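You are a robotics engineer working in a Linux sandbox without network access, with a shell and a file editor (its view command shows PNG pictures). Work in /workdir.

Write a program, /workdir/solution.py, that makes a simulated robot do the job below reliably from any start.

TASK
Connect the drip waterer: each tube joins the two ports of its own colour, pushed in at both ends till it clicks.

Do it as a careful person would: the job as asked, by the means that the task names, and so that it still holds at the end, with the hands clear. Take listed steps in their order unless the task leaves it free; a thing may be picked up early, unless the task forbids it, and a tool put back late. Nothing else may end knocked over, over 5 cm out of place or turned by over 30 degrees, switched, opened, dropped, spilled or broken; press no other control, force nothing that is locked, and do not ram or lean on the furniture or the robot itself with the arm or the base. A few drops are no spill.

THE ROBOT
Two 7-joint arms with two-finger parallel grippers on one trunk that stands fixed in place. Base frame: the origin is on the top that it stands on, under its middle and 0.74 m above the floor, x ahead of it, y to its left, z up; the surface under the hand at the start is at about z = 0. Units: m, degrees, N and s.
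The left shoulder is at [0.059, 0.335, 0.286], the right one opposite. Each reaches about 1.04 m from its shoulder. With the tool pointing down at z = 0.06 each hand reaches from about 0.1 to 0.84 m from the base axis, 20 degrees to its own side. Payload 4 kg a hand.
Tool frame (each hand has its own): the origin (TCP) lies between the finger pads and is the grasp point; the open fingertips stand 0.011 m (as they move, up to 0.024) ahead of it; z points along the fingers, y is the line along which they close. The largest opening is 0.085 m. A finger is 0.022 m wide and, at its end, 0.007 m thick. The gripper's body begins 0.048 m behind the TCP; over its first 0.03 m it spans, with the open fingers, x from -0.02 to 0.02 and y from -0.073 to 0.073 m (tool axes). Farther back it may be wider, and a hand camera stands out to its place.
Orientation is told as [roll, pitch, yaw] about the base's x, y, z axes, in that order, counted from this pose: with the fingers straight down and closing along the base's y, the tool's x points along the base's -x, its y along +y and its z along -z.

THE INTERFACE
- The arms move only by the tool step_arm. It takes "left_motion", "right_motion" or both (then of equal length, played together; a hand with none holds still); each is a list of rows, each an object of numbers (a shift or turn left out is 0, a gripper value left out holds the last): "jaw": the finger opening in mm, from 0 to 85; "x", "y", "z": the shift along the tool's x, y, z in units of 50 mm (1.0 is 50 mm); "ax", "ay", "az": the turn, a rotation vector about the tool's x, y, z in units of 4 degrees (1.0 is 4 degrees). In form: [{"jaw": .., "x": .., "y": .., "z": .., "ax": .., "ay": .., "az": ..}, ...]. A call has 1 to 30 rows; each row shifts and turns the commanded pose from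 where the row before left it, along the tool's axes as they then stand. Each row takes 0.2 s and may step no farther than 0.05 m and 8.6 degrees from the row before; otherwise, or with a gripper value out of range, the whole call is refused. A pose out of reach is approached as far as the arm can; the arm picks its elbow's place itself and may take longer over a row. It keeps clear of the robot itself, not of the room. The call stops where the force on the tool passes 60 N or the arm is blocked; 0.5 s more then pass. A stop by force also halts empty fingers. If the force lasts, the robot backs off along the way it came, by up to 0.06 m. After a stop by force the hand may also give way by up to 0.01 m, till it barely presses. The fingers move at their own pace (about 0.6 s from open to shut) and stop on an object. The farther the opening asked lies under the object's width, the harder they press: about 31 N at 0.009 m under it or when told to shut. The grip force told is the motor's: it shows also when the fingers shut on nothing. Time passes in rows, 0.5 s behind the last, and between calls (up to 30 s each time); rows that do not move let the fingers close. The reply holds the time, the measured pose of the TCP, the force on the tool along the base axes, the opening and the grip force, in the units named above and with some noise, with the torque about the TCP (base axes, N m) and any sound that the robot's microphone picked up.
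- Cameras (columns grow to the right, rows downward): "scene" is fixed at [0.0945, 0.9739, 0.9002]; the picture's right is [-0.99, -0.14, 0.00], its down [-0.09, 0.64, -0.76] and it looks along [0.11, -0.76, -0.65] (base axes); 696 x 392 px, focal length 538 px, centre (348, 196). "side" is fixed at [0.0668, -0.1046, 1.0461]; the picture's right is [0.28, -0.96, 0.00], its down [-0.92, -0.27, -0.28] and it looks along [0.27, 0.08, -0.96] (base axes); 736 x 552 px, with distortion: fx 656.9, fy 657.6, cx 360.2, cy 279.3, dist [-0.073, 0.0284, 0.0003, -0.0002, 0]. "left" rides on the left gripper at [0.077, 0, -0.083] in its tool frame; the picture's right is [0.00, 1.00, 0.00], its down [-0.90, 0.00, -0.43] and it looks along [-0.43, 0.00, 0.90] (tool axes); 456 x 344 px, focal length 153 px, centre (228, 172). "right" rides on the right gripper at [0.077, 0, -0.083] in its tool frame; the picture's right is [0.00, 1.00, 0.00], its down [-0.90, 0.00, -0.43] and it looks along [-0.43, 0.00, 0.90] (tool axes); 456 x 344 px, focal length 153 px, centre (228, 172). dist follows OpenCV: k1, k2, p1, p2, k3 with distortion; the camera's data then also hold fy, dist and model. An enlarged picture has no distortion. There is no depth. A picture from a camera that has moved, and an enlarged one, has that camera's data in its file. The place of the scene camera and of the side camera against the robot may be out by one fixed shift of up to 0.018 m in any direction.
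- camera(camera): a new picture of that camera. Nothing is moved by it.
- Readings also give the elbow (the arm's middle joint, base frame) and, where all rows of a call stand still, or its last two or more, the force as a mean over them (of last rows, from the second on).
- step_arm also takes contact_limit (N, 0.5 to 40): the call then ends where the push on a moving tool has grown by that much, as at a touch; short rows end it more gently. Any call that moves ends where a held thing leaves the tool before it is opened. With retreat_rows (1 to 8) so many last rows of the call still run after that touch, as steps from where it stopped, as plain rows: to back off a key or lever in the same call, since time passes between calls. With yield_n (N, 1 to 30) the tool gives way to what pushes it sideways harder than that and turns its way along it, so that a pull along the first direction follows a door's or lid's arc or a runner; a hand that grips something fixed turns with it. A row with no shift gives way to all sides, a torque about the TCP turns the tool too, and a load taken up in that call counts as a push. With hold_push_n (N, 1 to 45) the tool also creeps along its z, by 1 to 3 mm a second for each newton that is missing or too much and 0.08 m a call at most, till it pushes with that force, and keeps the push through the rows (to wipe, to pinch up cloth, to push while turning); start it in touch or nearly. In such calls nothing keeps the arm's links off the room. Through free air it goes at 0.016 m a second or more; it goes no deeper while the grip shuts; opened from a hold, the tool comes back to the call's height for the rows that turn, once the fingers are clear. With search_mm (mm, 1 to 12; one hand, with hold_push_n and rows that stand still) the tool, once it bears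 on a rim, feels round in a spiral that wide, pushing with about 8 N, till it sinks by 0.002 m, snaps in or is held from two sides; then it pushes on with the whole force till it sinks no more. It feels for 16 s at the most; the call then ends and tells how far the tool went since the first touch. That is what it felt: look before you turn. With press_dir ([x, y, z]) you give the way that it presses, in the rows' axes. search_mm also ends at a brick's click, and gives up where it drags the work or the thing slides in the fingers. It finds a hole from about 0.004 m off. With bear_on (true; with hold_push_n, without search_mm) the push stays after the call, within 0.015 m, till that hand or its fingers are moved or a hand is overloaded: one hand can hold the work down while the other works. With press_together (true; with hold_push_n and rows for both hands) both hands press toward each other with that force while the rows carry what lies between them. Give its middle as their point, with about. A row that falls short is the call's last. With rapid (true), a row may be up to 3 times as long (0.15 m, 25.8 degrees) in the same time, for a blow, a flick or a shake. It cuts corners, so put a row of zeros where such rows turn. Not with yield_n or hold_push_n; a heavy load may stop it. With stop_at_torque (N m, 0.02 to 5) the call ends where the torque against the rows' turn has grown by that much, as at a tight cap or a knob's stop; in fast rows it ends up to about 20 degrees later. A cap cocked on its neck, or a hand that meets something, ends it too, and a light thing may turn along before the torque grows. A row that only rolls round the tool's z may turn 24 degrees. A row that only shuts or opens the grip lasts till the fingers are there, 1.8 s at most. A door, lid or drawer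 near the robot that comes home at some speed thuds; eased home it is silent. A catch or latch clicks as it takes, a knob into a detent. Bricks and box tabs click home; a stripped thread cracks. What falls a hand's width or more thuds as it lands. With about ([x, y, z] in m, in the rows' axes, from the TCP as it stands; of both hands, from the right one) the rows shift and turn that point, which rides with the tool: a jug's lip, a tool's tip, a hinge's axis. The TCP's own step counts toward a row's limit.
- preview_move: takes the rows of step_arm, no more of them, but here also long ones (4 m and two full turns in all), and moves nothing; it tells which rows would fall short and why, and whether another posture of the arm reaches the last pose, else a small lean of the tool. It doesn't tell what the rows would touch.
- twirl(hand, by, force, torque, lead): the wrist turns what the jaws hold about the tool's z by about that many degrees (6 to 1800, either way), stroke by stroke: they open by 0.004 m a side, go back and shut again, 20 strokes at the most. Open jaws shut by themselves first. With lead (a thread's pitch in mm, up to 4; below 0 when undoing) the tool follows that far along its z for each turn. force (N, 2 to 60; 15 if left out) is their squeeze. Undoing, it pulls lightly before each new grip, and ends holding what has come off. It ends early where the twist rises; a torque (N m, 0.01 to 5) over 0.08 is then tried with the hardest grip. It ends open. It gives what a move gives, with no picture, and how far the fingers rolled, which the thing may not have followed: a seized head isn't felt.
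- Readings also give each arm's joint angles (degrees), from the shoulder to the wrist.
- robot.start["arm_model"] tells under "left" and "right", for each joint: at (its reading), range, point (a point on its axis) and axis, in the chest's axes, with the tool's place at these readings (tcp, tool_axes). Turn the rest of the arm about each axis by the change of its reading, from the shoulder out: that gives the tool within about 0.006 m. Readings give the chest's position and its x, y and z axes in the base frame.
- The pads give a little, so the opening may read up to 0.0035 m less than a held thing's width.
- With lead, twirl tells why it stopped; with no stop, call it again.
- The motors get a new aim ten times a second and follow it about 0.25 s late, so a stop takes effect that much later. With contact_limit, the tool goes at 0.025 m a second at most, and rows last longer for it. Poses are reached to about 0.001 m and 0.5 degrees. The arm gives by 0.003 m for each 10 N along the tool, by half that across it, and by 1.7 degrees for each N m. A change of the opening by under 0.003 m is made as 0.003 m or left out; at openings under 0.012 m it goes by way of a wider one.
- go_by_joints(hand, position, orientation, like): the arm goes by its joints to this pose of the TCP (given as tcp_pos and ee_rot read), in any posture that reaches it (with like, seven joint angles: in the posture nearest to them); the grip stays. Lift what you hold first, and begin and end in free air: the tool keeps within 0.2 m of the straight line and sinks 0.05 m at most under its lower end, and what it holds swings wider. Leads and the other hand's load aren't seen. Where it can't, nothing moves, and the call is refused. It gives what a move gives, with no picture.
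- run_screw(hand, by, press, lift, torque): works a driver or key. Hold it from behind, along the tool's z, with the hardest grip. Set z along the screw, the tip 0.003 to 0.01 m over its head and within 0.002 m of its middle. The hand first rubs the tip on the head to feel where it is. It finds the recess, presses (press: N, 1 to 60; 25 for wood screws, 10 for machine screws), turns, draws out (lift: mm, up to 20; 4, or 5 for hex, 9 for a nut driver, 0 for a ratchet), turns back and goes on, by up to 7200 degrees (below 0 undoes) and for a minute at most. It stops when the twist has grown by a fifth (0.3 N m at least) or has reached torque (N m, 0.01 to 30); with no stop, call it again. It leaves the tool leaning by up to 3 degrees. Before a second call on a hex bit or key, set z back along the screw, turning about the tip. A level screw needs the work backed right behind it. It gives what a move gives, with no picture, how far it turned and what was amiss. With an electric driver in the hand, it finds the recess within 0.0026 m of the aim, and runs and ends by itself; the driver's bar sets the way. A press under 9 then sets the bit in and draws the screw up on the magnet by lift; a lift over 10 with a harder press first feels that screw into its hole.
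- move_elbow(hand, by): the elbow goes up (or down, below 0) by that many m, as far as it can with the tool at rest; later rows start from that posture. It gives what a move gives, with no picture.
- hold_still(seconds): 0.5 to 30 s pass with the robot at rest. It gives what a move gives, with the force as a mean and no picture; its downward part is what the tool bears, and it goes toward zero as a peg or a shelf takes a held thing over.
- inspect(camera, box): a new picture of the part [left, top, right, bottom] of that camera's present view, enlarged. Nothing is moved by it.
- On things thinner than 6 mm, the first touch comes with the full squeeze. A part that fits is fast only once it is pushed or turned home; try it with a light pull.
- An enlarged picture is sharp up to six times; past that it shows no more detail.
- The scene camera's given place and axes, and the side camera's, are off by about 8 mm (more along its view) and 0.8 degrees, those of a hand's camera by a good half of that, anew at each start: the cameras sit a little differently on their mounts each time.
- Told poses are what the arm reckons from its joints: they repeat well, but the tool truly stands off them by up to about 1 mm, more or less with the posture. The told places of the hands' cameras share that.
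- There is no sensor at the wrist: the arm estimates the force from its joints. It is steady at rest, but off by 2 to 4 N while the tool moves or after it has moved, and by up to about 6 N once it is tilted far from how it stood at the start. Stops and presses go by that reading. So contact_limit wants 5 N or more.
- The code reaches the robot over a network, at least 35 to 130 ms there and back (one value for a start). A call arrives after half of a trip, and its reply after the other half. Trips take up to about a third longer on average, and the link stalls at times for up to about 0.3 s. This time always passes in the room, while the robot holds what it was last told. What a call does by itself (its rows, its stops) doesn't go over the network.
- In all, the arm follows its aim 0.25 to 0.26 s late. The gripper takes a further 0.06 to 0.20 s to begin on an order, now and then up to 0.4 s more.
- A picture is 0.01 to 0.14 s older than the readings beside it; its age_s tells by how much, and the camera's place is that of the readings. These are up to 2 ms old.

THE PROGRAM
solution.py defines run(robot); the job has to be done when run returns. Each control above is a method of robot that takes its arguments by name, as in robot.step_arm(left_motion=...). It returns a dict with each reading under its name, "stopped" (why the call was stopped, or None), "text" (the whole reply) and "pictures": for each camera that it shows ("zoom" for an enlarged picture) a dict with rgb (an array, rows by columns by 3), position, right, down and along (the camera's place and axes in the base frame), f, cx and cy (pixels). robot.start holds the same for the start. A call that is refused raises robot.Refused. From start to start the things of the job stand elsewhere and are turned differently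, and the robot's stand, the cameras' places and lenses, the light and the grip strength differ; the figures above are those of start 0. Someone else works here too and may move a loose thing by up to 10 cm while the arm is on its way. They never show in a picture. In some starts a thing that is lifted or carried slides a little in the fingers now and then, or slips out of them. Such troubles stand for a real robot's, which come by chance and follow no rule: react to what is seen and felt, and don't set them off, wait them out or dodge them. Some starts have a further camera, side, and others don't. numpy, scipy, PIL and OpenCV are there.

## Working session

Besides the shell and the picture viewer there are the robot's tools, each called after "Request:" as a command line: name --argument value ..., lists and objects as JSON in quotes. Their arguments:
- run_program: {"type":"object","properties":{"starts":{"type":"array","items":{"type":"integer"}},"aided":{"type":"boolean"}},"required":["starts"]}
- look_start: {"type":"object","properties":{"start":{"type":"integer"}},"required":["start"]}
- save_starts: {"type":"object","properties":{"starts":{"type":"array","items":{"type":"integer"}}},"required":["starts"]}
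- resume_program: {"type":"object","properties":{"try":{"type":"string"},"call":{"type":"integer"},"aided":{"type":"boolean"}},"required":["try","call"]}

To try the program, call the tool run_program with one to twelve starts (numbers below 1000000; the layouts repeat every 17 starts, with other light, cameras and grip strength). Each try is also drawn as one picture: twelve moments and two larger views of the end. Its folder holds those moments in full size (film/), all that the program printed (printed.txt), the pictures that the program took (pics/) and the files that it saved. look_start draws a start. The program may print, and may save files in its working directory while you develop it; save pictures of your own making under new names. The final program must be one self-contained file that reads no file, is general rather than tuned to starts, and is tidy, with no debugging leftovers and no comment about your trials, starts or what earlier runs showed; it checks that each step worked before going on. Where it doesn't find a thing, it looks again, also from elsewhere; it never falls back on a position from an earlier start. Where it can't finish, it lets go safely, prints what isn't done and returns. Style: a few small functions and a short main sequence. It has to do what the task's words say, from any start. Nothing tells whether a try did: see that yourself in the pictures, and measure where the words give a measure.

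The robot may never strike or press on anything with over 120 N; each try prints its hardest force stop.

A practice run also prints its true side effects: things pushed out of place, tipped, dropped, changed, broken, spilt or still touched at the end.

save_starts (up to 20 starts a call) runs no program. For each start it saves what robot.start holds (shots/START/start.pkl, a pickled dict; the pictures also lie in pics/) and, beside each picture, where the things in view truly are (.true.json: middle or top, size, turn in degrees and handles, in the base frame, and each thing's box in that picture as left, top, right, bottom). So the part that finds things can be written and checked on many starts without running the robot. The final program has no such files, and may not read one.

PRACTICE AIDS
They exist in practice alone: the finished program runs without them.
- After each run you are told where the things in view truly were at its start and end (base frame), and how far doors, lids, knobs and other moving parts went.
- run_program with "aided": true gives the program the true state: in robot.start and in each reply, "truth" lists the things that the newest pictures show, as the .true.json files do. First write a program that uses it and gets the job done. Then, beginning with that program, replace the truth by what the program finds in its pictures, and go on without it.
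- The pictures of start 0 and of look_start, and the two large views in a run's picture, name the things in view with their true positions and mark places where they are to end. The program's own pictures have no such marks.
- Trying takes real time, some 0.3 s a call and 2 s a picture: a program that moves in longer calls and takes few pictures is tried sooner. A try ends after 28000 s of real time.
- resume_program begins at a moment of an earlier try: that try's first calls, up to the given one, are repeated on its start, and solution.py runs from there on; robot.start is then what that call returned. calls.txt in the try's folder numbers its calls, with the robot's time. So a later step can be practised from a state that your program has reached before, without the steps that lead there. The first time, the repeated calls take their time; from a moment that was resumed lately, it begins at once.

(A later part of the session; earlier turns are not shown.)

```bash
cd /workdir; cat p2.py; cat dbg.py
```

```text
# ---------------------------------------------------------------- moving

# How far out each elbow is at ease, and how far it may go: there is a wall on the right.
ELBOW_ROOM = {"left": (0.40, 0.62), "right": (0.355, 0.39)}


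def hand_outline():
    """Points on the outside of a slightly open gripper and of its camera, in tool axes."""
    depth, half_x, half_y = np.array([(-0.2, 0.05, 0.05), (-0.10, 0.045, 0.05), (-0.078, 0.045, 0.067), (-0.075, 0.02, 0.067),
                                      (-0.067, 0.02, 0.067), (-0.027, 0.02, 0.042), (-0.013, 0.013, 0.028),
                                      (0.012, 0.011, 0.025), (0.024, 0.011, 0.018)]).T
    border = [p for p in lattice(np.linspace(-1, 1, 3), np.linspace(-1, 1, 9)) if np.abs(p).max() == 1]
    gripper = [(a * np.interp(z, depth, half_x), b * np.interp(z, depth, half_y), z) for z in np.arange(0.024, -0.2, -0.008) for a, b in border]
    return np.vstack([gripper, lattice(np.linspace(0.05, 0.11, 5), np.linspace(-0.03, 0.03, 5), [-0.11, -0.065])])


HAND = hand_outline()


def grip_place(point, lean, jaw, floor=0.0):
    """Where the TCP goes for the fingertips to straddle a point and all but touch what lies under it."""
    axes = attitude(*lean)
    tips = lattice([-0.011, 0.011], np.array([-1, 1]) * (jaw / 2000 + 0.007), [0.024]) @ axes.T
    return point + axes[:, 2] * (floor + 0.001 - tips[:, 2].min() - point[2]) / axes[2, 2]


class Arm:
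    """One arm with its hand and camera."""

    def __init__(self, robot, name):
        self.robot, self.name, self.side = robot, name, 1 if name == "left" else -1
        self.model = {key: np.array(value) for key, value in robot.start["arm_model"][name].items()}
        self.chest = np.array(robot.start["chest position"])
        self.shoulder = self.chest + self.model["point"][1]
        self.mount, self.calibrated, self.clicks = np.zeros(6), False, 0
        self.gains = white_balance(robot.start["pictures"][name]["rgb"])
        self.read(robot.start)
        self.lean = np.array([robot.start[name + "_ee_rot"][2], 0.0, 0.0])

    def read(self, reply):
        self.place = np.array(reply[self.name + "_tcp_pos"])
        self.axes = Rotation.from_euler("xyz", reply[self.name + "_ee_rot"], degrees=True).as_matrix() @ FINGERS_DOWN
        self.joints = np.array(reply[self.name + "_joint angles"])
        self.force = np.array(reply[self.name + "_force"])
        self.opening = reply[self.name + "_opening"]
        self.clicks += "snap" in str(reply.get("heard"))
        if (reply.get("stopped") or reply.get("heard") not in (None, "snap")) and "sank and bears" not in str(reply.get("stopped")): log("     >", str(reply.get("stopped"))[:80], reply.get("heard"), self.place, self.force, reply["time"])  #D
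        return reply

    def natural(self, yaw):
        """The same heading, counted the way round that this wrist can turn."""
        return self.side * ((self.side * yaw + 45) % 360 - 45)

    def forward(self, joints):
        """The tool's place and axes, and the elbow's place, at these joint angles."""
        model, turn, shift = self.model, np.eye(3), self.chest
        turns = Rotation.from_rotvec(model["axis"] * (joints - model["at"])[:, None], degrees=True).as_matrix()
        for k, (point, own) in enumerate(zip(model["point"], turns)):
            if k == 3:
                elbow = turn @ point + shift
            shift, turn = shift + turn @ (point - own @ point), turn @ own
        return turn @ model["tcp"] + shift, turn @ model["tool_axes"].T, elbow

    def strain(self, q, elbow):
        """How near a posture comes to each of its bounds: 0 is at ease, 1 is as far as it should go."""
        ease, limit = ELBOW_ROOM[self.name]
        outward = (elbow[1] * self.side - ease) / (limit - ease)
        return np.maximum(0, [(45 - q[5]) / 22, (q[5] - 95) / 16, (abs(q[6]) - 135) / 25, (q[3] - 130) / 11, outward])

    def posture(self, place, lean):
        """Joint angles for a pose, with the elbow in and the wrist well bent, and their strain."""
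        axes = attitude(*lean)

        def cost(q):
            p, a, elbow = self.forward(q)
            strain = self.strain(q, elbow)
            return np.r_[(p - place) * 1000, (a - axes).ravel() * 80, strain * 0.3, max(strain[-1] - 1, 0) * 100, (q[2] + 15) * 0.003]

        low, high = (self.model["range"] + [3, -3]).T
        low[2], high[2], low[5] = -70, 20, 15
        wrist = place - 0.31 * axes[:, 2] - self.shoulder
        bearing = np.degrees(np.arctan2(wrist[1], wrist[0]))
        seed = np.clip([-self.side * bearing - 13, 30, -15, 100, 20, 60, 177 - self.side * (lean[0] - bearing)], low + 1, high - 1)
        fit = least_squares(cost, seed, bounds=(low, high), x_scale=10.0, xtol=1e-4, ftol=1e-4, max_nfev=80)
        return fit.x, np.abs(fit.fun[:12]).max() + self.strain(fit.x, self.forward(fit.x)[2]).max()

    def fly(self, place, lean, stride=0.13):
        """Go through free air along a straight line, in short hops between chosen postures."""
        start, goal = np.r_[self.place, self.lean], np.r_[place, lean]
        count = int(max(np.linalg.norm((goal - start)[:3]) / stride, np.abs(goal - start)[3:].max() / 50)) + 1
        for aim in np.linspace(start, goal, count + 1)[1:]:
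            joints, strain = self.posture(aim[:3], aim[3:])
            reached, axes, _ = self.forward(joints)
            angles = Rotation.from_matrix(axes @ FINGERS_DOWN).as_euler("xyz", degrees=True)
            if strain > 1.2: log("     fly", self.name, aim, "strain %.2f" % strain, joints.round())  #D
            try:
                reply = self.robot.go_by_joints(hand=self.name, position=reached.tolist(), orientation=angles.tolist(), like=joints.tolist())
            except self.robot.Refused as refusal:
                raise Setback(f"the {self.name} arm found no way: {refusal}")
            self.lean = aim[3:]
            if self.read(reply)["stopped"]:
                raise Setback(f"the {self.name} arm was stopped: {reply['stopped']}")

    def glide(self, place, lean=None, pace=0.02, **options):
        """Move the tool in a straight line, by at most pace a row, turning it to a lean if one is given."""
        turn = np.zeros(3)
        if lean is not None:
            self.lean, turn = np.array(lean, float), Rotation.from_matrix(self.axes.T @ attitude(*lean)).as_rotvec()
        shift, rows = place - self.place, []
        count = min(30, int(max(np.linalg.norm(shift) / pace, np.degrees(np.linalg.norm(turn)) / 6)) + 1)
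        for k in range(count):
            axes = self.axes @ Rotation.from_rotvec(turn * k / count).as_matrix()
            rows.append(dict(zip(("x", "y", "z", "ax", "ay", "az"), (np.r_[axes.T @ shift / 0.05, np.degrees(turn) / 4] / count).tolist())))
        return self.step(rows, **options)

    def step(self, rows, **options):
        return self.read(self.robot.step_arm(**{self.name + "_motion": rows}, **options))

    def jaw(self, millimetres):
        return self.step([{"jaw": millimetres}, {}])

    def grip(self, place, lean, jaw, width, give=0.0035):
        """Come down along the fingers to a place and shut them there on something of this width, which may give a little."""
        self.jaw(jaw)
        above = [place - 0.02 * attitude(*lean)[:, 2]] if self.place[2] > place[2] + 0.03 else []
        for aim in above + [place]:
            self.glide(aim, lean, pace=0.004, contact_limit=8)
            self.rest(0.5)
            miss = self.place - aim  #D
            if np.linalg.norm(self.place - aim) > 0.0035:
                log("   down", miss * 1000, self.force)  #D
                raise Setback("the fingers met something on their way down")
        if self.jaw(0)["stopped"]:
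            raise Setback("the fingers met something as they shut")
        log("   grip", self.opening, np.round(miss * 1000, 1), self.force)  #D
        if not width - give < self.opening < width + 0.0022:
            raise Setback(f"the fingers shut to {self.opening * 1000:.1f} mm")

    def park(self):
        self.fly([0.52, 0.36 * self.side, 0.57], [35 * self.side, 25, 0], 0.2)

    def rest(self, seconds=0.6):
        self.read(self.robot.hold_still(seconds=seconds))

    def enlarge(self, box):
        picture = self.robot.inspect(camera=self.name, box=box)["pictures"]["zoom"]
        return {**picture, "rgb": picture["rgb"].astype(np.float32) * self.gains}

    def look(self, point, zoom):
        """An enlarged view about a point in the room."""
        local = self.axes.T @ (point - self.place) - [0.077, 0, -0.083]
        depth, half = max(local @ [-0.43, 0, 0.903], 0.01), np.array([228, 172]) / zoom
        middle = np.clip([228, 172] + 153 * np.array([local[1], local @ [-0.903, 0, -0.43]]) / depth, half, [456, 344] - half)
        return View(self.enlarge([int(round(v)) for v in (*(middle - half), *(middle + half))]), self.mount)

    def panorama(self):
        """One sharp view of all that lies in front of the fingers, pieced together from enlarged pictures."""
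        whole, f, centre = np.zeros((688, 1368, 3), np.float32), 459.0, np.array([684.0, 516.0])
        for top, left in itertools.product((0, 114), (0, 152, 304)):
            tile = self.enlarge([left, top, left + 152, top + 115])
            scale = f / tile["f"]
            shift = centre - 0.5 - scale * (np.array([tile["cx"], tile["cy"]]) - 0.5)
            cv2.warpAffine(tile["rgb"], np.c_[np.eye(2) * scale, shift], whole.shape[1::-1], whole, borderMode=cv2.BORDER_TRANSPARENT)
        return View({**tile, "rgb": whole, "f": f, "cx": centre[0], "cy": centre[1]}, self.mount)
np.set_printoptions(precision=4, suppress=True, linewidth=220)  #D
def log(*a):  #D
    print(" ".join(str(x) for x in a).replace("array", "").replace("np.float64", "").replace("np.float32", ""))  #D
```

```bash
cd /workdir; sed -n 1,330p p3.py
```

```text
# ---------------------------------------------------------------- the job

LOOKOUTS = [(0.28, 0.0, 0.38), (0.42, 0.14, 0.38), (0.42, -0.14, 0.38)]
# The work area has a wall on its right, and low things stand about on its left.
WORK_HALF_WIDTH, CLUTTER_HEIGHT = 0.462, 0.09
TRAVEL_HEIGHT, CARRY_HEIGHT, STAND_OFF = 0.21, 0.105, 0.026
TUBE_JAW, LOOSE_JAW, COUPLER_JAW, RIM_JAW, WIDE_JAW = 13, 18, 22, 24, 50
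RADII = {COUPLER_JAW: COUPLER_RADIUS, TUBE_JAW: TUBE_RADIUS}
TILTS, MOST_TILT, MOST_STEPS, SURE_MATCH = (10, 16, 22, 28), 30, 40, 0.72
# How far back from a planter's face its rim is taken, and at what tilt.
RIM_GRIPS = [(0.023, 7), (0.025, 10), (0.022, 4), (0.026, 14)]

Plan = namedtuple("Plan", "cost lean")
NO_PLAN = Plan(np.inf, None)
# How a hand takes something from the table: floor is the height of what lies under its fingertips.
Grasp = namedtuple("Grasp", "arm point lean jaw floor")


def cheapest(plans):
    return min(plans, key=lambda plan: plan.cost, default=NO_PLAN)


class Table:
    """What is known of the things on the table, and what a hand can do among them."""

    def __init__(self, arms):
        self.arms, self.stations = arms, make_stations()
        self.pump = self.stations[0]
        self.view, self.ends, self.hanging, self.awkward, self.bold = None, [], [], [], False

    def open_ports(self, colours=HUES):
        return [(station, colour) for colour in colours for station in self.stations if colour in station.open_ports()]

    def other(self, arm):
        return self.arms[arm is self.arms[0]]

    def partner(self, station, colour):
        return next(other for other in self.stations if colour in other.ports and other is not station)

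    def hands_for(self, station, colour):
        """Both arms, the better first: the left one serves the left one of a tube's ports, which leaves the tube in a plain bow."""
        on_left, swap = station.pose[1] > self.partner(station, colour).pose[1], station.failures[colour] % 4 >= 2
        return self.arms if on_left != swap else self.arms[::-1]

    def urgency(self, colour):
        """Sorts the tubes: troublesome ones last, half-done ones first, then those that the others would be plugged in over."""
        ports = self.open_ports([colour])
        lane = np.mean([end.centre[0] for end in self.ends if end.colour == colour] or 0)
        return sum(station.failures[colour] for station, _ in ports) // 3, len(ports), min(self.pump.pose[0] - lane, 0.09)

    def tasks(self, colour, arm):
        """The loose ends of a tube, each with the station that it belongs in; first the one that suits this arm."""
        stations = sorted((s for s, _ in self.open_ports([colour])), key=lambda s: s.pose[1])
        ends = sorted((e for e in self.ends if e.colour == colour), key=lambda e: e.centre[1] + 0.1 * heading(e.yaw)[1])
        if len(ends) == 1 and ends[0].yaw > 0:
            stations = stations[-1:]
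        return sorted(zip(ends, stations), key=lambda task: self.hands_for(task[1], colour)[0] is not arm)

    def gap(self, points, skip=None):
        """The least distance from points to the stations and to the sides of the work area."""
        left = np.maximum(WORK_HALF_WIDTH - points[:, 1], points[:, 2] - CLUTTER_HEIGHT).min()
        return min([left, WORK_HALF_WIDTH + points[:, 1].min()] + [s.gap(points) for s in self.stations if s is not skip and s.pose is not None])

    def trouble(self, arm, places, lean, skip=None):
        """How awkward these places are for a hand at this lean: 0 is at ease, over 1 will not do."""
        axes = attitude(*lean)
        tight = (0.02 - min(self.gap(HAND @ axes.T + place, skip) for place in places)) / 0.016
        tight = max(0, tight, (0.27 - np.linalg.norm(places[0] - 0.31 * axes[:, 2] - self.other(arm).shoulder)) / 0.05)
        return tight if tight > 1 else max([tight] + [arm.posture(place, lean)[1] for place in places])

    def easiest(self, arm, options, skip=None):
        """The best plan among (penalty, places, lean) options."""
        best = NO_PLAN
        for penalty, places, lean in sorted(options, key=lambda option: option[0]):
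            if penalty < best.cost and (trouble := self.trouble(arm, places, lean, skip)) <= 1:
                best = cheapest([best, Plan(penalty + trouble, lean)])
        return best

    def plan_push(self, arm, station, colour, tilt):
        """How a hand at this tilt can bring a coupler up to a port and push it home."""
        yaw, options = station.pose[2], []
        seat = station.port(colour) - (COUPLER_HALF + 0.002) * heading(yaw)
        if tilt < station.least_tilt or self.gap(seat - np.outer([0.03, 0.045, 0.06], heading(yaw)), station) < 0.008:
            return NO_PLAN
        for roll in (0, 8, -8, 16, -16, 24, -24):
            place = seat - 0.022 * attitude(yaw, tilt, roll)[:, 2]
            options.append((abs(roll) / 50, [place, place - STAND_OFF * heading(yaw)], (yaw, tilt, roll)))
        return self.easiest(arm, options, station)

    def plan_grip(self, arm, point, yaw, jaw, floor):
        """How a hand can take a coupler or a tube just to move it."""
        tilts, rolls = ((10, 0, 20, -10), (0, 8, -8, 15, -15)) if jaw == COUPLER_JAW and not floor else ((0, 10, -10), (0,))
        leans = [(arm.natural(yaw), tilt, roll) for tilt in tilts for roll in rolls]
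        return self.easiest(arm, [(abs(lean[1] - tilts[0]) / 40 + abs(lean[2]) / 20, [grip_place(point, lean, jaw, floor)], lean) for lean in leans])

    def push_costs(self, arm, station, colour):
        """The tilts at which a hand can serve a port, with what each costs."""
        costs = {tilt: self.plan_push(arm, station, colour, tilt).cost + abs(tilt - 16) / 60 for tilt in TILTS}
        return {tilt: cost for tilt, cost in costs.items() if cost < np.inf}

    def taker(self, station, colour):
        """The better of the arms that can serve a port, with its push costs; (None, None) if neither can."""
        takers = ((arm, self.push_costs(arm, station, colour)) for arm in self.hands_for(station, colour))
        return next((taker for taker in takers if taker[1]), (None, None))

    def plan_pick(self, arm, end, push_costs):
        """How a hand can take a coupler so that it can then plug it in, without turning the long way round."""
        if abs(arm.natural(end.yaw)) > 200:
            return NO_PLAN
        leans = [(arm.natural(end.yaw), tilt, roll) for tilt in push_costs for roll in (0, 8, -8)]
        return self.easiest(arm, [(push_costs[lean[1]] + abs(lean[2]) / 20, [grip_place(end.centre, lean, COUPLER_JAW)], lean) for lean in leans])

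    def misses_at(self, point):
        return sum(np.linalg.norm(point - spot) < 0.008 for spot in self.awkward)

    def others(self, colour):
        return tube_map(self.view, [other for other in HUES if other != colour])

    def bows(self):
        """Where the tubes lie that are plugged in at both ends."""
        return tube_map(self.view, [colour for colour in HUES if not self.open_ports([colour])])

    def is_free(self, point, yaw, colour, jaw):
        """Whether the fingers have room on both sides of a coupler or tube here, and have not failed here before."""
        return not self.misses_at(point) and not crowded(self.view, self.others(colour), point, yaw, RADII[jaw], jaw)

    def crossings(self, end):
        """Where an end's tube runs under a bow, as (point, yaw), from the coupler back."""
        bows = self.bows()
        return [(point, yaw) for point, yaw in trace(self.view, end)
                if crosses(self.view, bows, point - 0.005 * heading(yaw), point + 0.005 * heading(yaw))]

    def snag(self, end, station):
        """The last crossing under a bow that this end would be wound round on the way to its port, or None."""
        port = station.port(end.colour) - 0.04 * heading(station.pose[2])
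        if not self.bold and crosses(self.view, self.bows(), end.centre, port):
            return next((point for point, yaw in self.crossings(end)[::-1] if (port - point) @ heading(yaw) < 0), None)
        return None

    def handholds(self, end, partner, snag):
        """Where an end can be taken, as (point, yaw, jaw, floor): by its coupler, if need be above a tube beside it, or by its tube."""
        body = COUPLER_HALF * heading(end.yaw)
        covered = crosses(self.view, self.others(end.colour), end.centre - body, end.centre + body, 2 * COUPLER_RADIUS + TUBE_RADIUS)
        if snag is None and self.misses_at(end.centre) < 2 and not covered:
            yield end.centre, end.yaw, COUPLER_JAW, 0 if self.is_free(end.centre, end.yaw, end.colour, COUPLER_JAW) else 1.7 * TUBE_RADIUS
        for point, yaw in itertools.islice(trace(self.view, end), 1, None):
            behind_snag = snag is None or np.linalg.norm(point - end.centre) > np.linalg.norm(snag - end.centre) + 0.02
            near_plug = end.colour in partner.joined and np.linalg.norm(point - partner.port(end.colour)) < 0.14
            in_sight = self.view.sample(self.view.tint(end.colour), point + np.outer([-0.008, 0, 0.008], heading(yaw))).min() > 0.25
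            if behind_snag and in_sight and not near_plug and self.is_free(point, yaw, end.colour, TUBE_JAW):
                yield point, yaw, TUBE_JAW, 0

    def plan_shift(self, end, station):
        """A way to move an end to where it is easy to take: (grasp, resting place), or None.

        A tube that runs under a bow is not carried over one, and a snagged end is drawn out backwards.
        """
        def is_allowed(spot):
            return ((snag is None or np.linalg.norm(spot - snag) > np.linalg.norm(point - end.centre) + 0.05)
                    and not (fenced and crosses(self.view, bows, point, spot)))

        taker, _ = self.taker(station, end.colour)
        snag, bows, fenced = self.snag(end, station), self.bows(), self.crossings(end) and not self.bold
        for point, yaw, jaw, floor in self.handholds(end, self.partner(station, end.colour), snag) if taker else ():
            options = []
            for arm, turn in itertools.product(self.arms, (0, 180)):
                cost, lean = self.plan_grip(arm, point, yaw + turn, jaw, floor)
                if lean:
                    keeps_hold = arm is taker and turn == 0 and jaw == COUPLER_JAW
                    options.append((cost + 3 * max(0, -arm.side * point[1]) - keeps_hold, Grasp(arm, point, lean, jaw, floor)))
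            for _, grasp in sorted(options, key=lambda option: option[0])[:3]:
                if rest := self.resting_place(grasp, end, station, is_allowed):
                    return grasp, rest
        return None

    def resting_place(self, grasp, end, station, is_allowed=lambda spot: True):
        """Where an end that is held with this grasp can be laid down so that it is easy to take: (end, place, lean), or None."""
        others, partner = self.others(end.colour), self.partner(station, end.colour)
        anchor, behind = partner.port(end.colour), (grasp.point - end.centre) * [1, 1, 0]
        tether = np.linalg.norm([end.centre - anchor, station.port(end.colour) - anchor], axis=1).max() if end.colour in partner.joined else 1
        leash = max(np.linalg.norm(grasp.point - anchor), tether - np.linalg.norm(behind))
        patch, options = lattice(np.arange(-0.07, 0.04, 0.003), np.arange(-0.03, 0.031, 0.003), [0]), []
        for centre in lattice(np.arange(0.22, 0.41, 0.02), np.arange(-0.3, 0.31, 0.02), [COUPLER_RADIUS]):
            distance = np.linalg.norm((centre - end.centre)[:2])
            if 0.03 < distance < 0.3 and np.linalg.norm(centre - anchor) < tether and self.gap(centre[None]) > 0.06:
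                for turn in range(-90, 91, 30):
                    spot = centre + behind @ frame(turn)
                    if np.linalg.norm(spot - anchor) < leash and is_allowed(spot):
                        crowding = self.view.sample(others, centre + patch @ frame(end.yaw + turn)).mean()
                        options.append((distance + abs(turn) / 900 + abs(centre[0] - 0.34) / 2 + abs(centre[1]) / 4 + 3 * crowding, turn, centre))
        taker, costs = self.taker(station, end.colour)
        for _, turn, centre in sorted(options, key=lambda option: option[0])[:200 if taker else 0]:
            laid, lean = End(end.colour, centre, end.yaw + turn), (grasp.lean[0] + turn, np.clip(grasp.lean[1], -10, 28), 0)
            place = grip_place(centre + behind @ frame(turn), lean, COUPLER_JAW, grasp.floor)
            if (not crowded(self.view, others, centre, laid.yaw, COUPLER_RADIUS, COUPLER_JAW + 8) and self.trouble(grasp.arm, [place], lean) < 0.9
                    and self.plan_pick(taker, laid, costs).cost < min(costs.values()) + 0.9):
                log("   rest at", centre[:2], round(laid.yaw), round(_, 2))  #D
                return laid, place, lean
        return None

    def roomier_poses(self, planter):
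        """For each small turn of a planter, the place within a little way of its home that leaves a hand most room at its ports."""
        def merit(pose):
            hands = [(HAND - [0, 0, 0.022]) @ attitude(pose[2], 12, roll).T for roll in (0, -12 * outward)]
            room = min(max(self.gap(hand + planter.port(colour, pose) - back * heading(pose[2]), planter) for hand in hands)
                       for colour in planter.open_ports() for back in (0.02, 0.046))
            return min(room, 0.025) - np.linalg.norm(planter.at([0.065, 0, 0], pose) - middle) / 10

        def is_clear(pose):
            return (planter.at(outline, pose)[:, 0].max() < farthest
                    and all(self.gap(planter.at(outline, p), planter) > 0.003 for p in np.linspace(planter.pose, pose, 6)[1:]))

        outline = np.array([p for p in lattice(np.linspace(0, 0.13, 14), np.linspace(-0.08, 0.08, 17), [0.03]) if p[0] in (0, 0.13) or abs(p[1]) == 0.08])
        farthest = max(s.at(lattice(*zip(*s.boxes()[0])))[:, 0].max() for s in self.stations) + 0.016
        outward, middle = np.sign(planter.pose[1]), planter.at([0.065, 0, 0], planter.home)
        for yaw in planter.home[2] - outward * np.arange(0, 25, 4):
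            poses = [np.r_[(middle + way * heading(outward * bearing) - 0.065 * heading(yaw))[:2], yaw]
                     for way in (0.02, 0.03, 0.042) for bearing in range(70, 141, 10)]
            yield from sorted(filter(is_clear, poses), key=merit)[-1:]

    def service_cost(self, station, pose):
        """What the most awkward open port of a station would cost the hand that serves it, were the station at this pose."""
        now, station.pose = station.pose, pose
        costs = [min(np.mean([self.plan_push(arm, station, colour, tilt).cost for tilt in TILTS[:2]]) + 0.6 * rank
                     for rank, arm in enumerate(self.hands_for(station, colour))) for colour in station.open_ports()]
        station.pose = now
        return max(costs, default=0)

    def plan_nudge(self, planter):
        """How a hand can slide a hemmed-in planter to where its ports can be served: (arm, start, goal), or None.

        It takes the front end of the outer rim and leans away from the leaves, differently at each try.
        """
        if planter.failures["nudge"] == len(RIM_GRIPS) or self.service_cost(planter, planter.pose) < 1.6:
            return None
        arm, (depth, tilt) = self.arms[int(planter.pose[1] < 0)], RIM_GRIPS[planter.failures["nudge"]]
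        rim = [depth, arm.side * RIM_OFFSET, SOIL_HEIGHT]
        options = [(self.service_cost(planter, pose) + abs(abs(pose[2] - planter.home[2]) - 14) / 50, pose) for pose in self.roomier_poses(planter)]
        log("   nudge options", [(round(p[2]), round(c, 2)) for c, p in options])  #D
        for cost, pose in sorted(options, key=lambda option: option[0]):
            for turn, sign in (0, 1), (180, -1):
                leans = [(arm.natural(p[2] + turn), sign * tilt, 0) for p in (planter.pose, pose)]
                way = [(grip_place(planter.at(rim, p), lean, RIM_JAW, SOIL_HEIGHT - 0.001), lean) for p, lean in zip((planter.pose, pose), leans)]
                if cost < np.inf and all(self.trouble(arm, [place], lean, planter) <= 1 for place, lean in way):
                    log("   nudge from", planter.pose, "to", pose, np.round(leans[0]))  #D
                    self.goal = pose  #D
                    return arm, *way
        return None


class Job:
    """The steps that change the table. One arm works while the other is parked."""

    def __init__(self, robot):
        self.arm, self.idle = Arm(robot, "left"), 0
        self.table = Table([self.arm, Arm(robot, "right")])

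    # Looking

    def use(self, arm):
        if arm is not self.arm:
            self.arm.park()
        self.arm = arm
        if not arm.calibrated:
            self.calibrate(arm)

    def look_over(self):
        if self.table.pump.pose is None:
            self.find_pump()
        self.use(self.arm)
        self.survey()

    def overlook(self, lookout):
        self.arm.fly(lookout, [0, 12, 0], 0.2)
        self.arm.rest()
        return self.arm.panorama()

    def find_pump(self):
        self.table.arms[1].park()
        for lookout in LOOKOUTS:
            pose, colours = locate(self.overlook(lookout), self.table.pump)
            if len(colours) >= 3:
                self.table.pump.pose = pose
                return
        raise Setback("the pump was not found")

    def calibrate(self, arm):
        """Measure how the camera sits on the hand, from the pump's rings and from the fingers themselves."""
        pump, views = self.table.pump, []
        middle = pump.at([0, 0, PORT_HEIGHT])
        arm.fly(middle + [-0.16, 0, 0.22], [0, 15, 0], 0.2)
        arm.jaw(15)
        tips = arm.place + arm.axes @ [0.011, 0, 0.012]
        fingers = arm.look(tips, 6)
        arm.jaw(85)
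        for yaw, tilt, back, up in (0, 15, 0.12, 0.14), (-30, 15, 0.11, 0.11), (0, 0, 0.07, 0.12), (30, 15, 0.11, 0.11), (0, 35, 0.08, 0.07):
            yaw += pump.pose[2]
            arm.fly(middle - back * heading(yaw) + up * UP, [yaw, tilt, 0])
            arm.rest(0.8)
            views.append(arm.look(middle, 2.4))
        arm.fly(middle + [-0.12, 0, 0.2], [0, 15, 0])
        arm.mount, pump.pose = fit_mount(views, pump, (fingers, tips))
        arm.calibrated = True

    def survey(self):
        """Find the open ports and the loose couplers, looking from further places while any is missing."""
        table, seen, found = self.table, set(), []
        for lookout in LOOKOUTS:
            view = self.overlook(lookout)
            if lookout is LOOKOUTS[0]:
                table.view = view
                table.hanging = [(s, c) for s, c in table.open_ports() if s.failures[c] and plug_cover(view, s, c) > 0.7]
            for station in table.stations:
                for colour in [colour for colour in station.joined if shows_open(view, station, colour)]:
                    print(f"The {colour} tube has come out of the {station.name}.")
                    station.joined.remove(colour)
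            for station in table.stations:
                pose, colours = locate(view, station)
                if colours and station not in seen:
                    seen.add(station)
                    station.update(pose, colours)
                if station.pose is not None:
                    view.blank(station)
            if self.gather_ends(view, found) and all(station in seen for station, _ in table.open_ports()):
                return
        log("   weak survey", [s.name for s in seen], [(e.colour, e.centre[:2], round(e.yaw), round(m, 2)) for e, m in found if 0.5 < m < 0.75])  #D
        self.guess_ends(found)
        if any(station.pose is None for station in table.stations):
```

```bash
cd /workdir; sed -n 331,640p p3.py
```

```text
            self.use(table.other(self.arm))
            raise Setback("a planter or the canister was not found")

    def gather_ends(self, view, found):
        """Add the couplers of a view to those found, if need be also half-covered ones; tells whether that makes enough."""
        colours = [colour for colour in HUES if self.table.open_ports([colour])]
        found += [fit for colour in colours for fit in spot_couplers(view, colour)]
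        if not self.keep_ends(found, SURE_MATCH):
            mended = view.mended()
            found += [fit for colour in colours for fit in spot_couplers(mended, colour) if fit[1] > SURE_MATCH]
        return self.keep_ends(found, SURE_MATCH)

    def guess_ends(self, found):
        """Make up for missing ends by following their tubes from the other end, or else with poor matches."""
        table = self.table
        known = table.ends + [End(colour, s.port(colour) - COUPLER_HALF * heading(s.pose[2]), s.pose[2]) for s in table.stations for colour in s.joined]
        counts = Counter(end.colour for end in known)
        guesses = [far_end(table.view, end) for end in known if counts[end.colour] == 1]
        log("   traced", [e and (e.colour, e.centre[:2], round(e.yaw)) for e in guesses])  #D
        self.keep_ends(found + [(end, SURE_MATCH) for end in guesses if end], 0.55)

    def keep_ends(self, found, least):
        """Take the best matches as the loose ends, one for each open port; tells whether there are enough."""
        ends = self.table.ends = []
        for end, match in sorted(found, key=lambda fit: -fit[1]):
            known = [other for other in ends if other.colour == end.colour]
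            if (match > least and len(known) < len(self.table.open_ports([end.colour]))
                    and all(np.linalg.norm(other.centre - end.centre) > 0.02 for other in known)):
                ends.append(end)
        return len(ends) == len(self.table.open_ports())

    # Handling

    def hover(self, arm, place, lean):
        self.use(arm)
        arm.fly(place * [1, 1, 0] + TRAVEL_HEIGHT * UP, lean, 0.2)
        arm.jaw(40)
        arm.fly(place + 0.065 * UP, lean)
        arm.rest()

    def pick(self, grasp, end):
        """Look closely at an end and take it from the table; returns how its coupler sits in the fingers, if that is what they hold."""
        arm, point, lean, jaw, floor = grasp
        self.table.awkward.append(point)
        self.hover(arm, grip_place(point, lean, jaw, floor), lean)
        view = arm.look(point, 5)
        if jaw == TUBE_JAW:
            return arm.grip(grip_place(centre_on_tube(view, end.colour, point, lean[0]), lean, jaw), lean, jaw, 2 * TUBE_RADIUS)
        near, match = fit_coupler(view, end.colour, point)
        turn = (near.yaw - end.yaw + 180) % 360 - 180
        log("   close", (near.centre - end.centre)[:2] * 1000, round(turn, 1), round(match, 2))  #D
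        if match < (0.6 if floor else 0.75) or abs(turn) > 20 or np.linalg.norm(near.centre - point) > 0.012:
            raise Setback("the coupler does not lie as it seemed to")
        hold = self.clasp(arm, near.centre, (lean[0] + turn, *lean[1:]), jaw, floor)
        self.table.awkward.pop()
        return hold

    def clasp(self, arm, centre, lean, jaw, floor=0.0):
        """Grip a coupler just behind its middle; returns how it sits in the fingers."""
        arm.grip(grip_place(centre - 0.002 * heading(lean[0]), lean, jaw, floor), lean, jaw, 2 * COUPLER_RADIUS, 0.0012)
        return Hold(arm.axes.T @ (centre - arm.place) * [1, 0, 1], lean[1])

    def regrip(self, arm, end, lean):
        """Take a firm grip on a coupler that has just been set down, keeping it between the loosened fingers so that it can't spring away."""
        arm.jaw(LOOSE_JAW)
        arm.glide(grip_place(end.centre, arm.lean, LOOSE_JAW), contact_limit=8)
        arm.rest(0.5)
        likely = end.centre + 0.005 * heading(end.yaw)
        near, match = fit_coupler(arm.look(likely, 4), end.colour, likely)
        ahead, aside, _ = frame(end.yaw) @ (near.centre - end.centre)
        log("   caged", round(ahead * 1000, 1), round(aside * 1000, 1), round((near.yaw - end.yaw + 180) % 360 - 180), round(match, 2))  #D
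        if match < 0.6 or abs(ahead) > 0.014 or abs(aside) > 0.005:
            raise Setback("the coupler has got away from between the fingers")
        return self.clasp(arm, end.centre + ahead * heading(end.yaw), lean, LOOSE_JAW)

    def check_hold(self, arm, hold):
        hold, match = sight_hold(arm.look(arm.place + arm.axes @ hold.offset, 6), arm.place, arm.axes, hold)
        if match < 0.4:
            raise Setback("the coupler is not seen in the fingers")
        return hold

    def secure(self, arm, hold):
        """See how a coupler that is still on the table sits in the fingers, and take it again if it is askew or too far along."""
        centre, axis = arm.place + arm.axes @ hold.offset, heading(arm.lean[0])
        view = arm.look(centre, 6)
        seen, match = sight_hold(view, arm.place, arm.axes, hold)
        ahead = (view.onto(view.project(arm.place + arm.axes @ seen.offset), centre, UP) - centre) @ axis
        if match > 0.58 and abs(ahead) < 0.004:
            return seen
        log("   again", round(ahead * 1000, 1), round(match, 2))  #D
        return self.check_hold(arm, self.clasp(arm, centre + np.clip(ahead, -0.009, 0.009) * axis, arm.lean, LOOSE_JAW))

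    def carry(self, arm, place, lean):
        """Lift what the hand holds and bring it to carrying height over a place, round the stations."""
        width = arm.opening
        if arm.glide(arm.place * [1, 1, 0] + CARRY_HEIGHT * UP, contact_limit=15)["stopped"]:
            raise Setback("the tube is caught or has slipped out")
        start, goal = np.r_[arm.place, arm.lean], np.r_[place[:2], CARRY_HEIGHT, lean]

        def margin(route):
            poses = np.vstack([np.linspace(a, b, 8) for a, b in zip(route, route[1:])])[2:-2]
            return min(0.02, min(self.table.gap(pose[:3] + HAND @ attitude(*pose[3:]).T) for pose in poses))

        routes = [[start, goal]] + [[start, start + (goal - start) * share + [-back, 0, up, 0, 0, 0], goal]
                                    for back, up, share in itertools.product((0.04, 0.08, 0.12), (0, 0.05), (0.5, 0.8, 0.2))]
        route = max(routes, key=margin)
        if margin(route) < 0.02 or len(route) > 2: log("   route", len(route), round(margin(route), 3))  #D
        for pose in route[1:]:
            arm.fly(pose[:3], pose[3:], 0.1)
            if arm.opening < width - 0.002:
                raise Setback("it slipped out of the fingers")

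    def stand_off(self, arm, hold, station, colour):
        """The place and lean at which a hand holds its coupler level, or nearly, a little way before a port."""
        for off in 0, -3, 3, -6, 6:
            tilt = np.clip(hold.tilt + off, station.least_tilt, MOST_TILT)
            if abs(tilt - hold.tilt) < 6.5 and (lean := self.table.plan_push(arm, station, colour, tilt).lean):
                return station.port(colour) - (STAND_OFF + COUPLER_HALF) * heading(lean[0]) - attitude(*lean) @ hold.offset - 0.001 * UP, lean
        raise Setback("the coupler sits askew in the fingers")

    def line_up(self, arm, hold, station, colour):
        """Go to the stand-off, and again if the coupler has turned in the fingers; returns how it then sits in them."""
        for _ in range(3):
            if arm.glide(*self.stand_off(arm, hold, station, colour), contact_limit=10)["stopped"]:
                raise Setback("the hand was stopped in front of the port")
            arm.rest()
            before, hold = hold, self.check_hold(arm, hold)
            if abs(hold.tilt - before.tilt) < 4:
                return hold
        raise Setback("the coupler keeps turning in the fingers")

    def press(self, arm, seat, ahead):
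        """Push the held coupler on, a little past its seat; if its stem meets the rim, feel for the socket.

        A hand that leans back dips as it gives to the load, which would wedge the stem, so the push is aimed a little upward.
        """
        arm.glide(seat - 0.005 * ahead, pace=0.001, contact_limit=8)
        short = (seat - arm.place) @ ahead
        log("   in", np.round(frame(arm.lean[0]) @ (arm.place - seat) * 1000, 1), arm.force, "RIM" * int(short > STEM_LENGTH - 0.002))  #D
        if short > STEM_LENGTH - 0.002:
            arm.step([{}] * 3, hold_push_n=18, search_mm=5, press_dir=(arm.axes.T @ ahead).tolist())
            return
        beyond = arm.place + (short + 0.005) * (ahead + 0.6 * np.tan(np.radians(arm.lean[1])) * UP)
        if not arm.glide(beyond, pace=0.0015, contact_limit=24)["stopped"]:
            log("   full", np.round(frame(arm.lean[0]) @ (arm.place - seat) * 1000, 1), arm.force)  #D
            arm.glide(arm.place - (beyond - arm.place))

    def push_home(self, arm, hold, station, colour):
        """Push the held coupler into the port before it; tells whether it clicked and bore a light pull, and draws it out if not."""
        lean, ahead, clicks = arm.lean, heading(arm.lean[0]), arm.clicks
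        port = sight_socket(arm.look(station.port(colour), 6), colour, station.port(colour), lean[0], lean[2])
        if port is None:
            raise Setback(f"the {colour} port is not where it was")
        seat = port - COUPLER_HALF * ahead - attitude(*lean) @ hold.offset
        arm.glide(seat - (STEM_LENGTH + 0.005) * ahead, lean)
        arm.rest(0.5)
        arm.glide(seat - (STEM_LENGTH + 0.002) * ahead, lean)
        self.press(arm, seat, ahead)
        log("   pushed", np.round(frame(lean[0]) @ (arm.place - seat) * 1000, 1), arm.force, "snap" if arm.clicks > clicks else None)  #D
        if arm.opening < 0.01:
            raise Setback(f"the {colour} coupler slipped out of the fingers")
        home = arm.place
        arm.glide(home - 0.004 * ahead)
        log("   pulled", round((home - arm.place) @ ahead * 1000, 1), round(arm.force @ ahead, 1))  #D
        if arm.clicks > clicks and (home - arm.place) @ ahead < 0.002:
            return True
        arm.look(arm.place + arm.axes @ hold.offset, 6)  #D
        arm.glide(seat - STAND_OFF * ahead, pace=0.002, contact_limit=12)
        return False

    def plug(self, arm, hold, station, colour):
        self.carry(arm, *self.stand_off(arm, hold, station, colour))
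        for _ in range(2):
            hold = self.line_up(arm, hold, station, colour)
            if self.push_home(arm, hold, station, colour):
                station.joined.add(colour)
                return
        raise Setback(f"the {colour} coupler did not click home")

    def lay_down(self, arm, place, lean):
        self.carry(arm, place, lean)
        arm.glide(place, lean, contact_limit=8)

    def let_go(self):
        """Open the fingers, widely where there is room, and lift the hand clear."""
        arm = self.arm
        if arm.place[2] < TRAVEL_HEIGHT - 0.02:
            roomy = self.table.gap(arm.place + HAND @ arm.axes.T) > 0.022
            arm.jaw(max(WIDE_JAW if roomy else COUPLER_JAW, min(85, arm.opening * 1000 + 6)))
            arm.glide(arm.place - 0.02 * arm.axes[:, 2])
            arm.glide(arm.place + 0.045 * UP)
            arm.fly(arm.place * [1, 1, 0] + TRAVEL_HEIGHT * UP, arm.lean)

    # Whole steps

    def connect(self, arm, hold, station, colour):
        """Plug in the coupler that a hand has just taken, or else lay it down again."""
        origin = None, arm.place, arm.lean
        try:
            self.plug(arm, self.secure(arm, hold), station, colour)
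        except Setback as setback:
            log("   trouble:", setback)  #D
            station.failures[colour] += 1
            if arm.opening > 0.01:
                held = End(colour, arm.place + arm.axes @ hold.offset, arm.lean[0])
                rest = self.table.resting_place(Grasp(arm, held.centre, arm.lean, COUPLER_JAW, 0), held, station)
                self.lay_down(arm, *(rest or origin)[1:])
            raise

    def shift(self, end, station, grasp, rest):
        """Move an end that can't be plugged in from where it lies. If it can, the hand then takes a new grip before the end springs away."""
        log("shift", end.colour, end.centre[:2], round(end.yaw), grasp.arm.name, grasp.point[:2], np.round(grasp.lean), grasp.jaw, grasp.floor)  #D
        arm, (laid, place, lean) = grasp.arm, rest
        station.failures[end.colour] += 0.5
        hold = self.pick(grasp, end)
        self.lay_down(arm, place, lean)
        new = self.table.plan_pick(arm, laid, self.table.push_costs(arm, station, end.colour)).lean
        if hold and new and abs(new[0] - lean[0]) < 1:
            log("connect", laid.colour, laid.centre[:2], "to", station.name, arm.name, np.round(new), "regrip")  #D
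            self.connect(arm, self.regrip(arm, laid, new), station, end.colour)

    def reseat(self, station, colour, arm, tilt):
        """Draw out a coupler that was left in its port without a click, and plug it in anew."""
        log("reseat", colour, station.name, arm.name, tilt)  #D
        station.failures[colour] += 1
        lean, ahead = self.table.plan_push(arm, station, colour, tilt).lean, heading(station.pose[2])
        centre, floor = station.port(colour) - (COUPLER_HALF + 0.004) * ahead, PORT_HEIGHT - COUPLER_RADIUS
        self.hover(arm, grip_place(centre, lean, COUPLER_JAW, floor), lean)
        hold = self.clasp(arm, centre, lean, COUPLER_JAW, floor)
        if arm.glide(arm.place - 0.02 * ahead, pace=0.001, contact_limit=15)["stopped"]:
            raise Setback(f"the {colour} coupler did not come out of the {station.name}")
        self.plug(arm, self.check_hold(arm, hold), station, colour)

    def nudge(self, planter, arm, start, goal):
        """Take a planter by its outer rim and slide it a little way; the second move makes up for how far the arm gave."""
        planter.failures["nudge"] += 1
        self.hover(arm, *start)
        arm.grip(*start, RIM_JAW, RIM_WIDTH)
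        planter.handled = True
        for _ in range(2):
            if arm.glide(*goal, pace=0.003)["stopped"]:
                raise Setback(f"the {planter.name} did not come along")
            arm.rest()
            log("   slid", (arm.place - goal[0]) * 1000, arm.force, arm.opening)  #D

    def take_step(self):
        """Advance the job; where nothing can be tried, take fewer precautions next time and look with the other hand."""
        self.idle = 0 if self.advance() else self.idle + 1
        self.table.bold = self.idle > 0
        if self.idle:
            self.table.awkward.clear()
            self.use(self.table.other(self.arm))

    def advance(self):
        """Do the next thing that brings the job nearer its end; tells whether there was any."""
        table = self.table
        for planter in table.stations[2:]:
            if way := table.plan_nudge(planter):
                self.nudge(planter, *way)
                return True
        for station, colour in table.hanging:
            arm, costs = table.taker(station, colour)
            if arm and station.failures[colour] < 5:
                self.reseat(station, colour, arm, min(costs, key=costs.get))
                return True
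        return any(self.work_on(colour) for colour in sorted(HUES, key=table.urgency))

    def work_on(self, colour):
        """Plug in an end of this tube, or else move one to where it can be taken; tells whether either could be tried."""
        table = self.table
        tasks = table.tasks(colour, self.arm)
        for choice, (end, station) in itertools.product((0, 1), tasks):
            arm = table.hands_for(station, colour)[choice]
            if table.is_free(end.centre, end.yaw, colour, COUPLER_JAW) and table.snag(end, station) is None:
                if lean := table.plan_pick(arm, end, table.push_costs(arm, station, colour)).lean:
                    log("connect", end.colour, end.centre[:2], "to", station.name, arm.name, np.round(lean))  #D
                    self.connect(arm, self.pick(Grasp(arm, end.centre, lean, COUPLER_JAW, 0), end), station, colour)
                    return True
            log("   no plan for", end.colour, end.centre[:2], round(end.yaw), station.name, arm.name, "" if table.is_free(end.centre, end.yaw, colour, COUPLER_JAW) else "crowded", table.snag(end, station))  #D
        for end, station in tasks:
            if way := table.plan_shift(end, station):
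                self.shift(end, station, *way)
                return True
        return False


@contextmanager
def setbacks_told(robot):
    try:
        yield
    except (Setback, robot.Refused) as setback:
        print("Setback:", setback)


def run(robot):
    job = Job(robot)
    for _ in range(MOST_STEPS):
        with setbacks_told(robot):
            job.let_go()
            job.look_over()
            if not job.table.open_ports() or job.idle > 2:
                break
            job.take_step()
    with setbacks_told(robot):
        job.let_go()
        job.arm.park()
    print(" " * 3100)  #D
    missing = [f"the {colour} tube is not plugged into the {station.name}" for station, colour in job.table.open_ports()]
    print(f"Not done: {'; '.join(missing)}." if missing else "Every tube has clicked home at both ends.")
```

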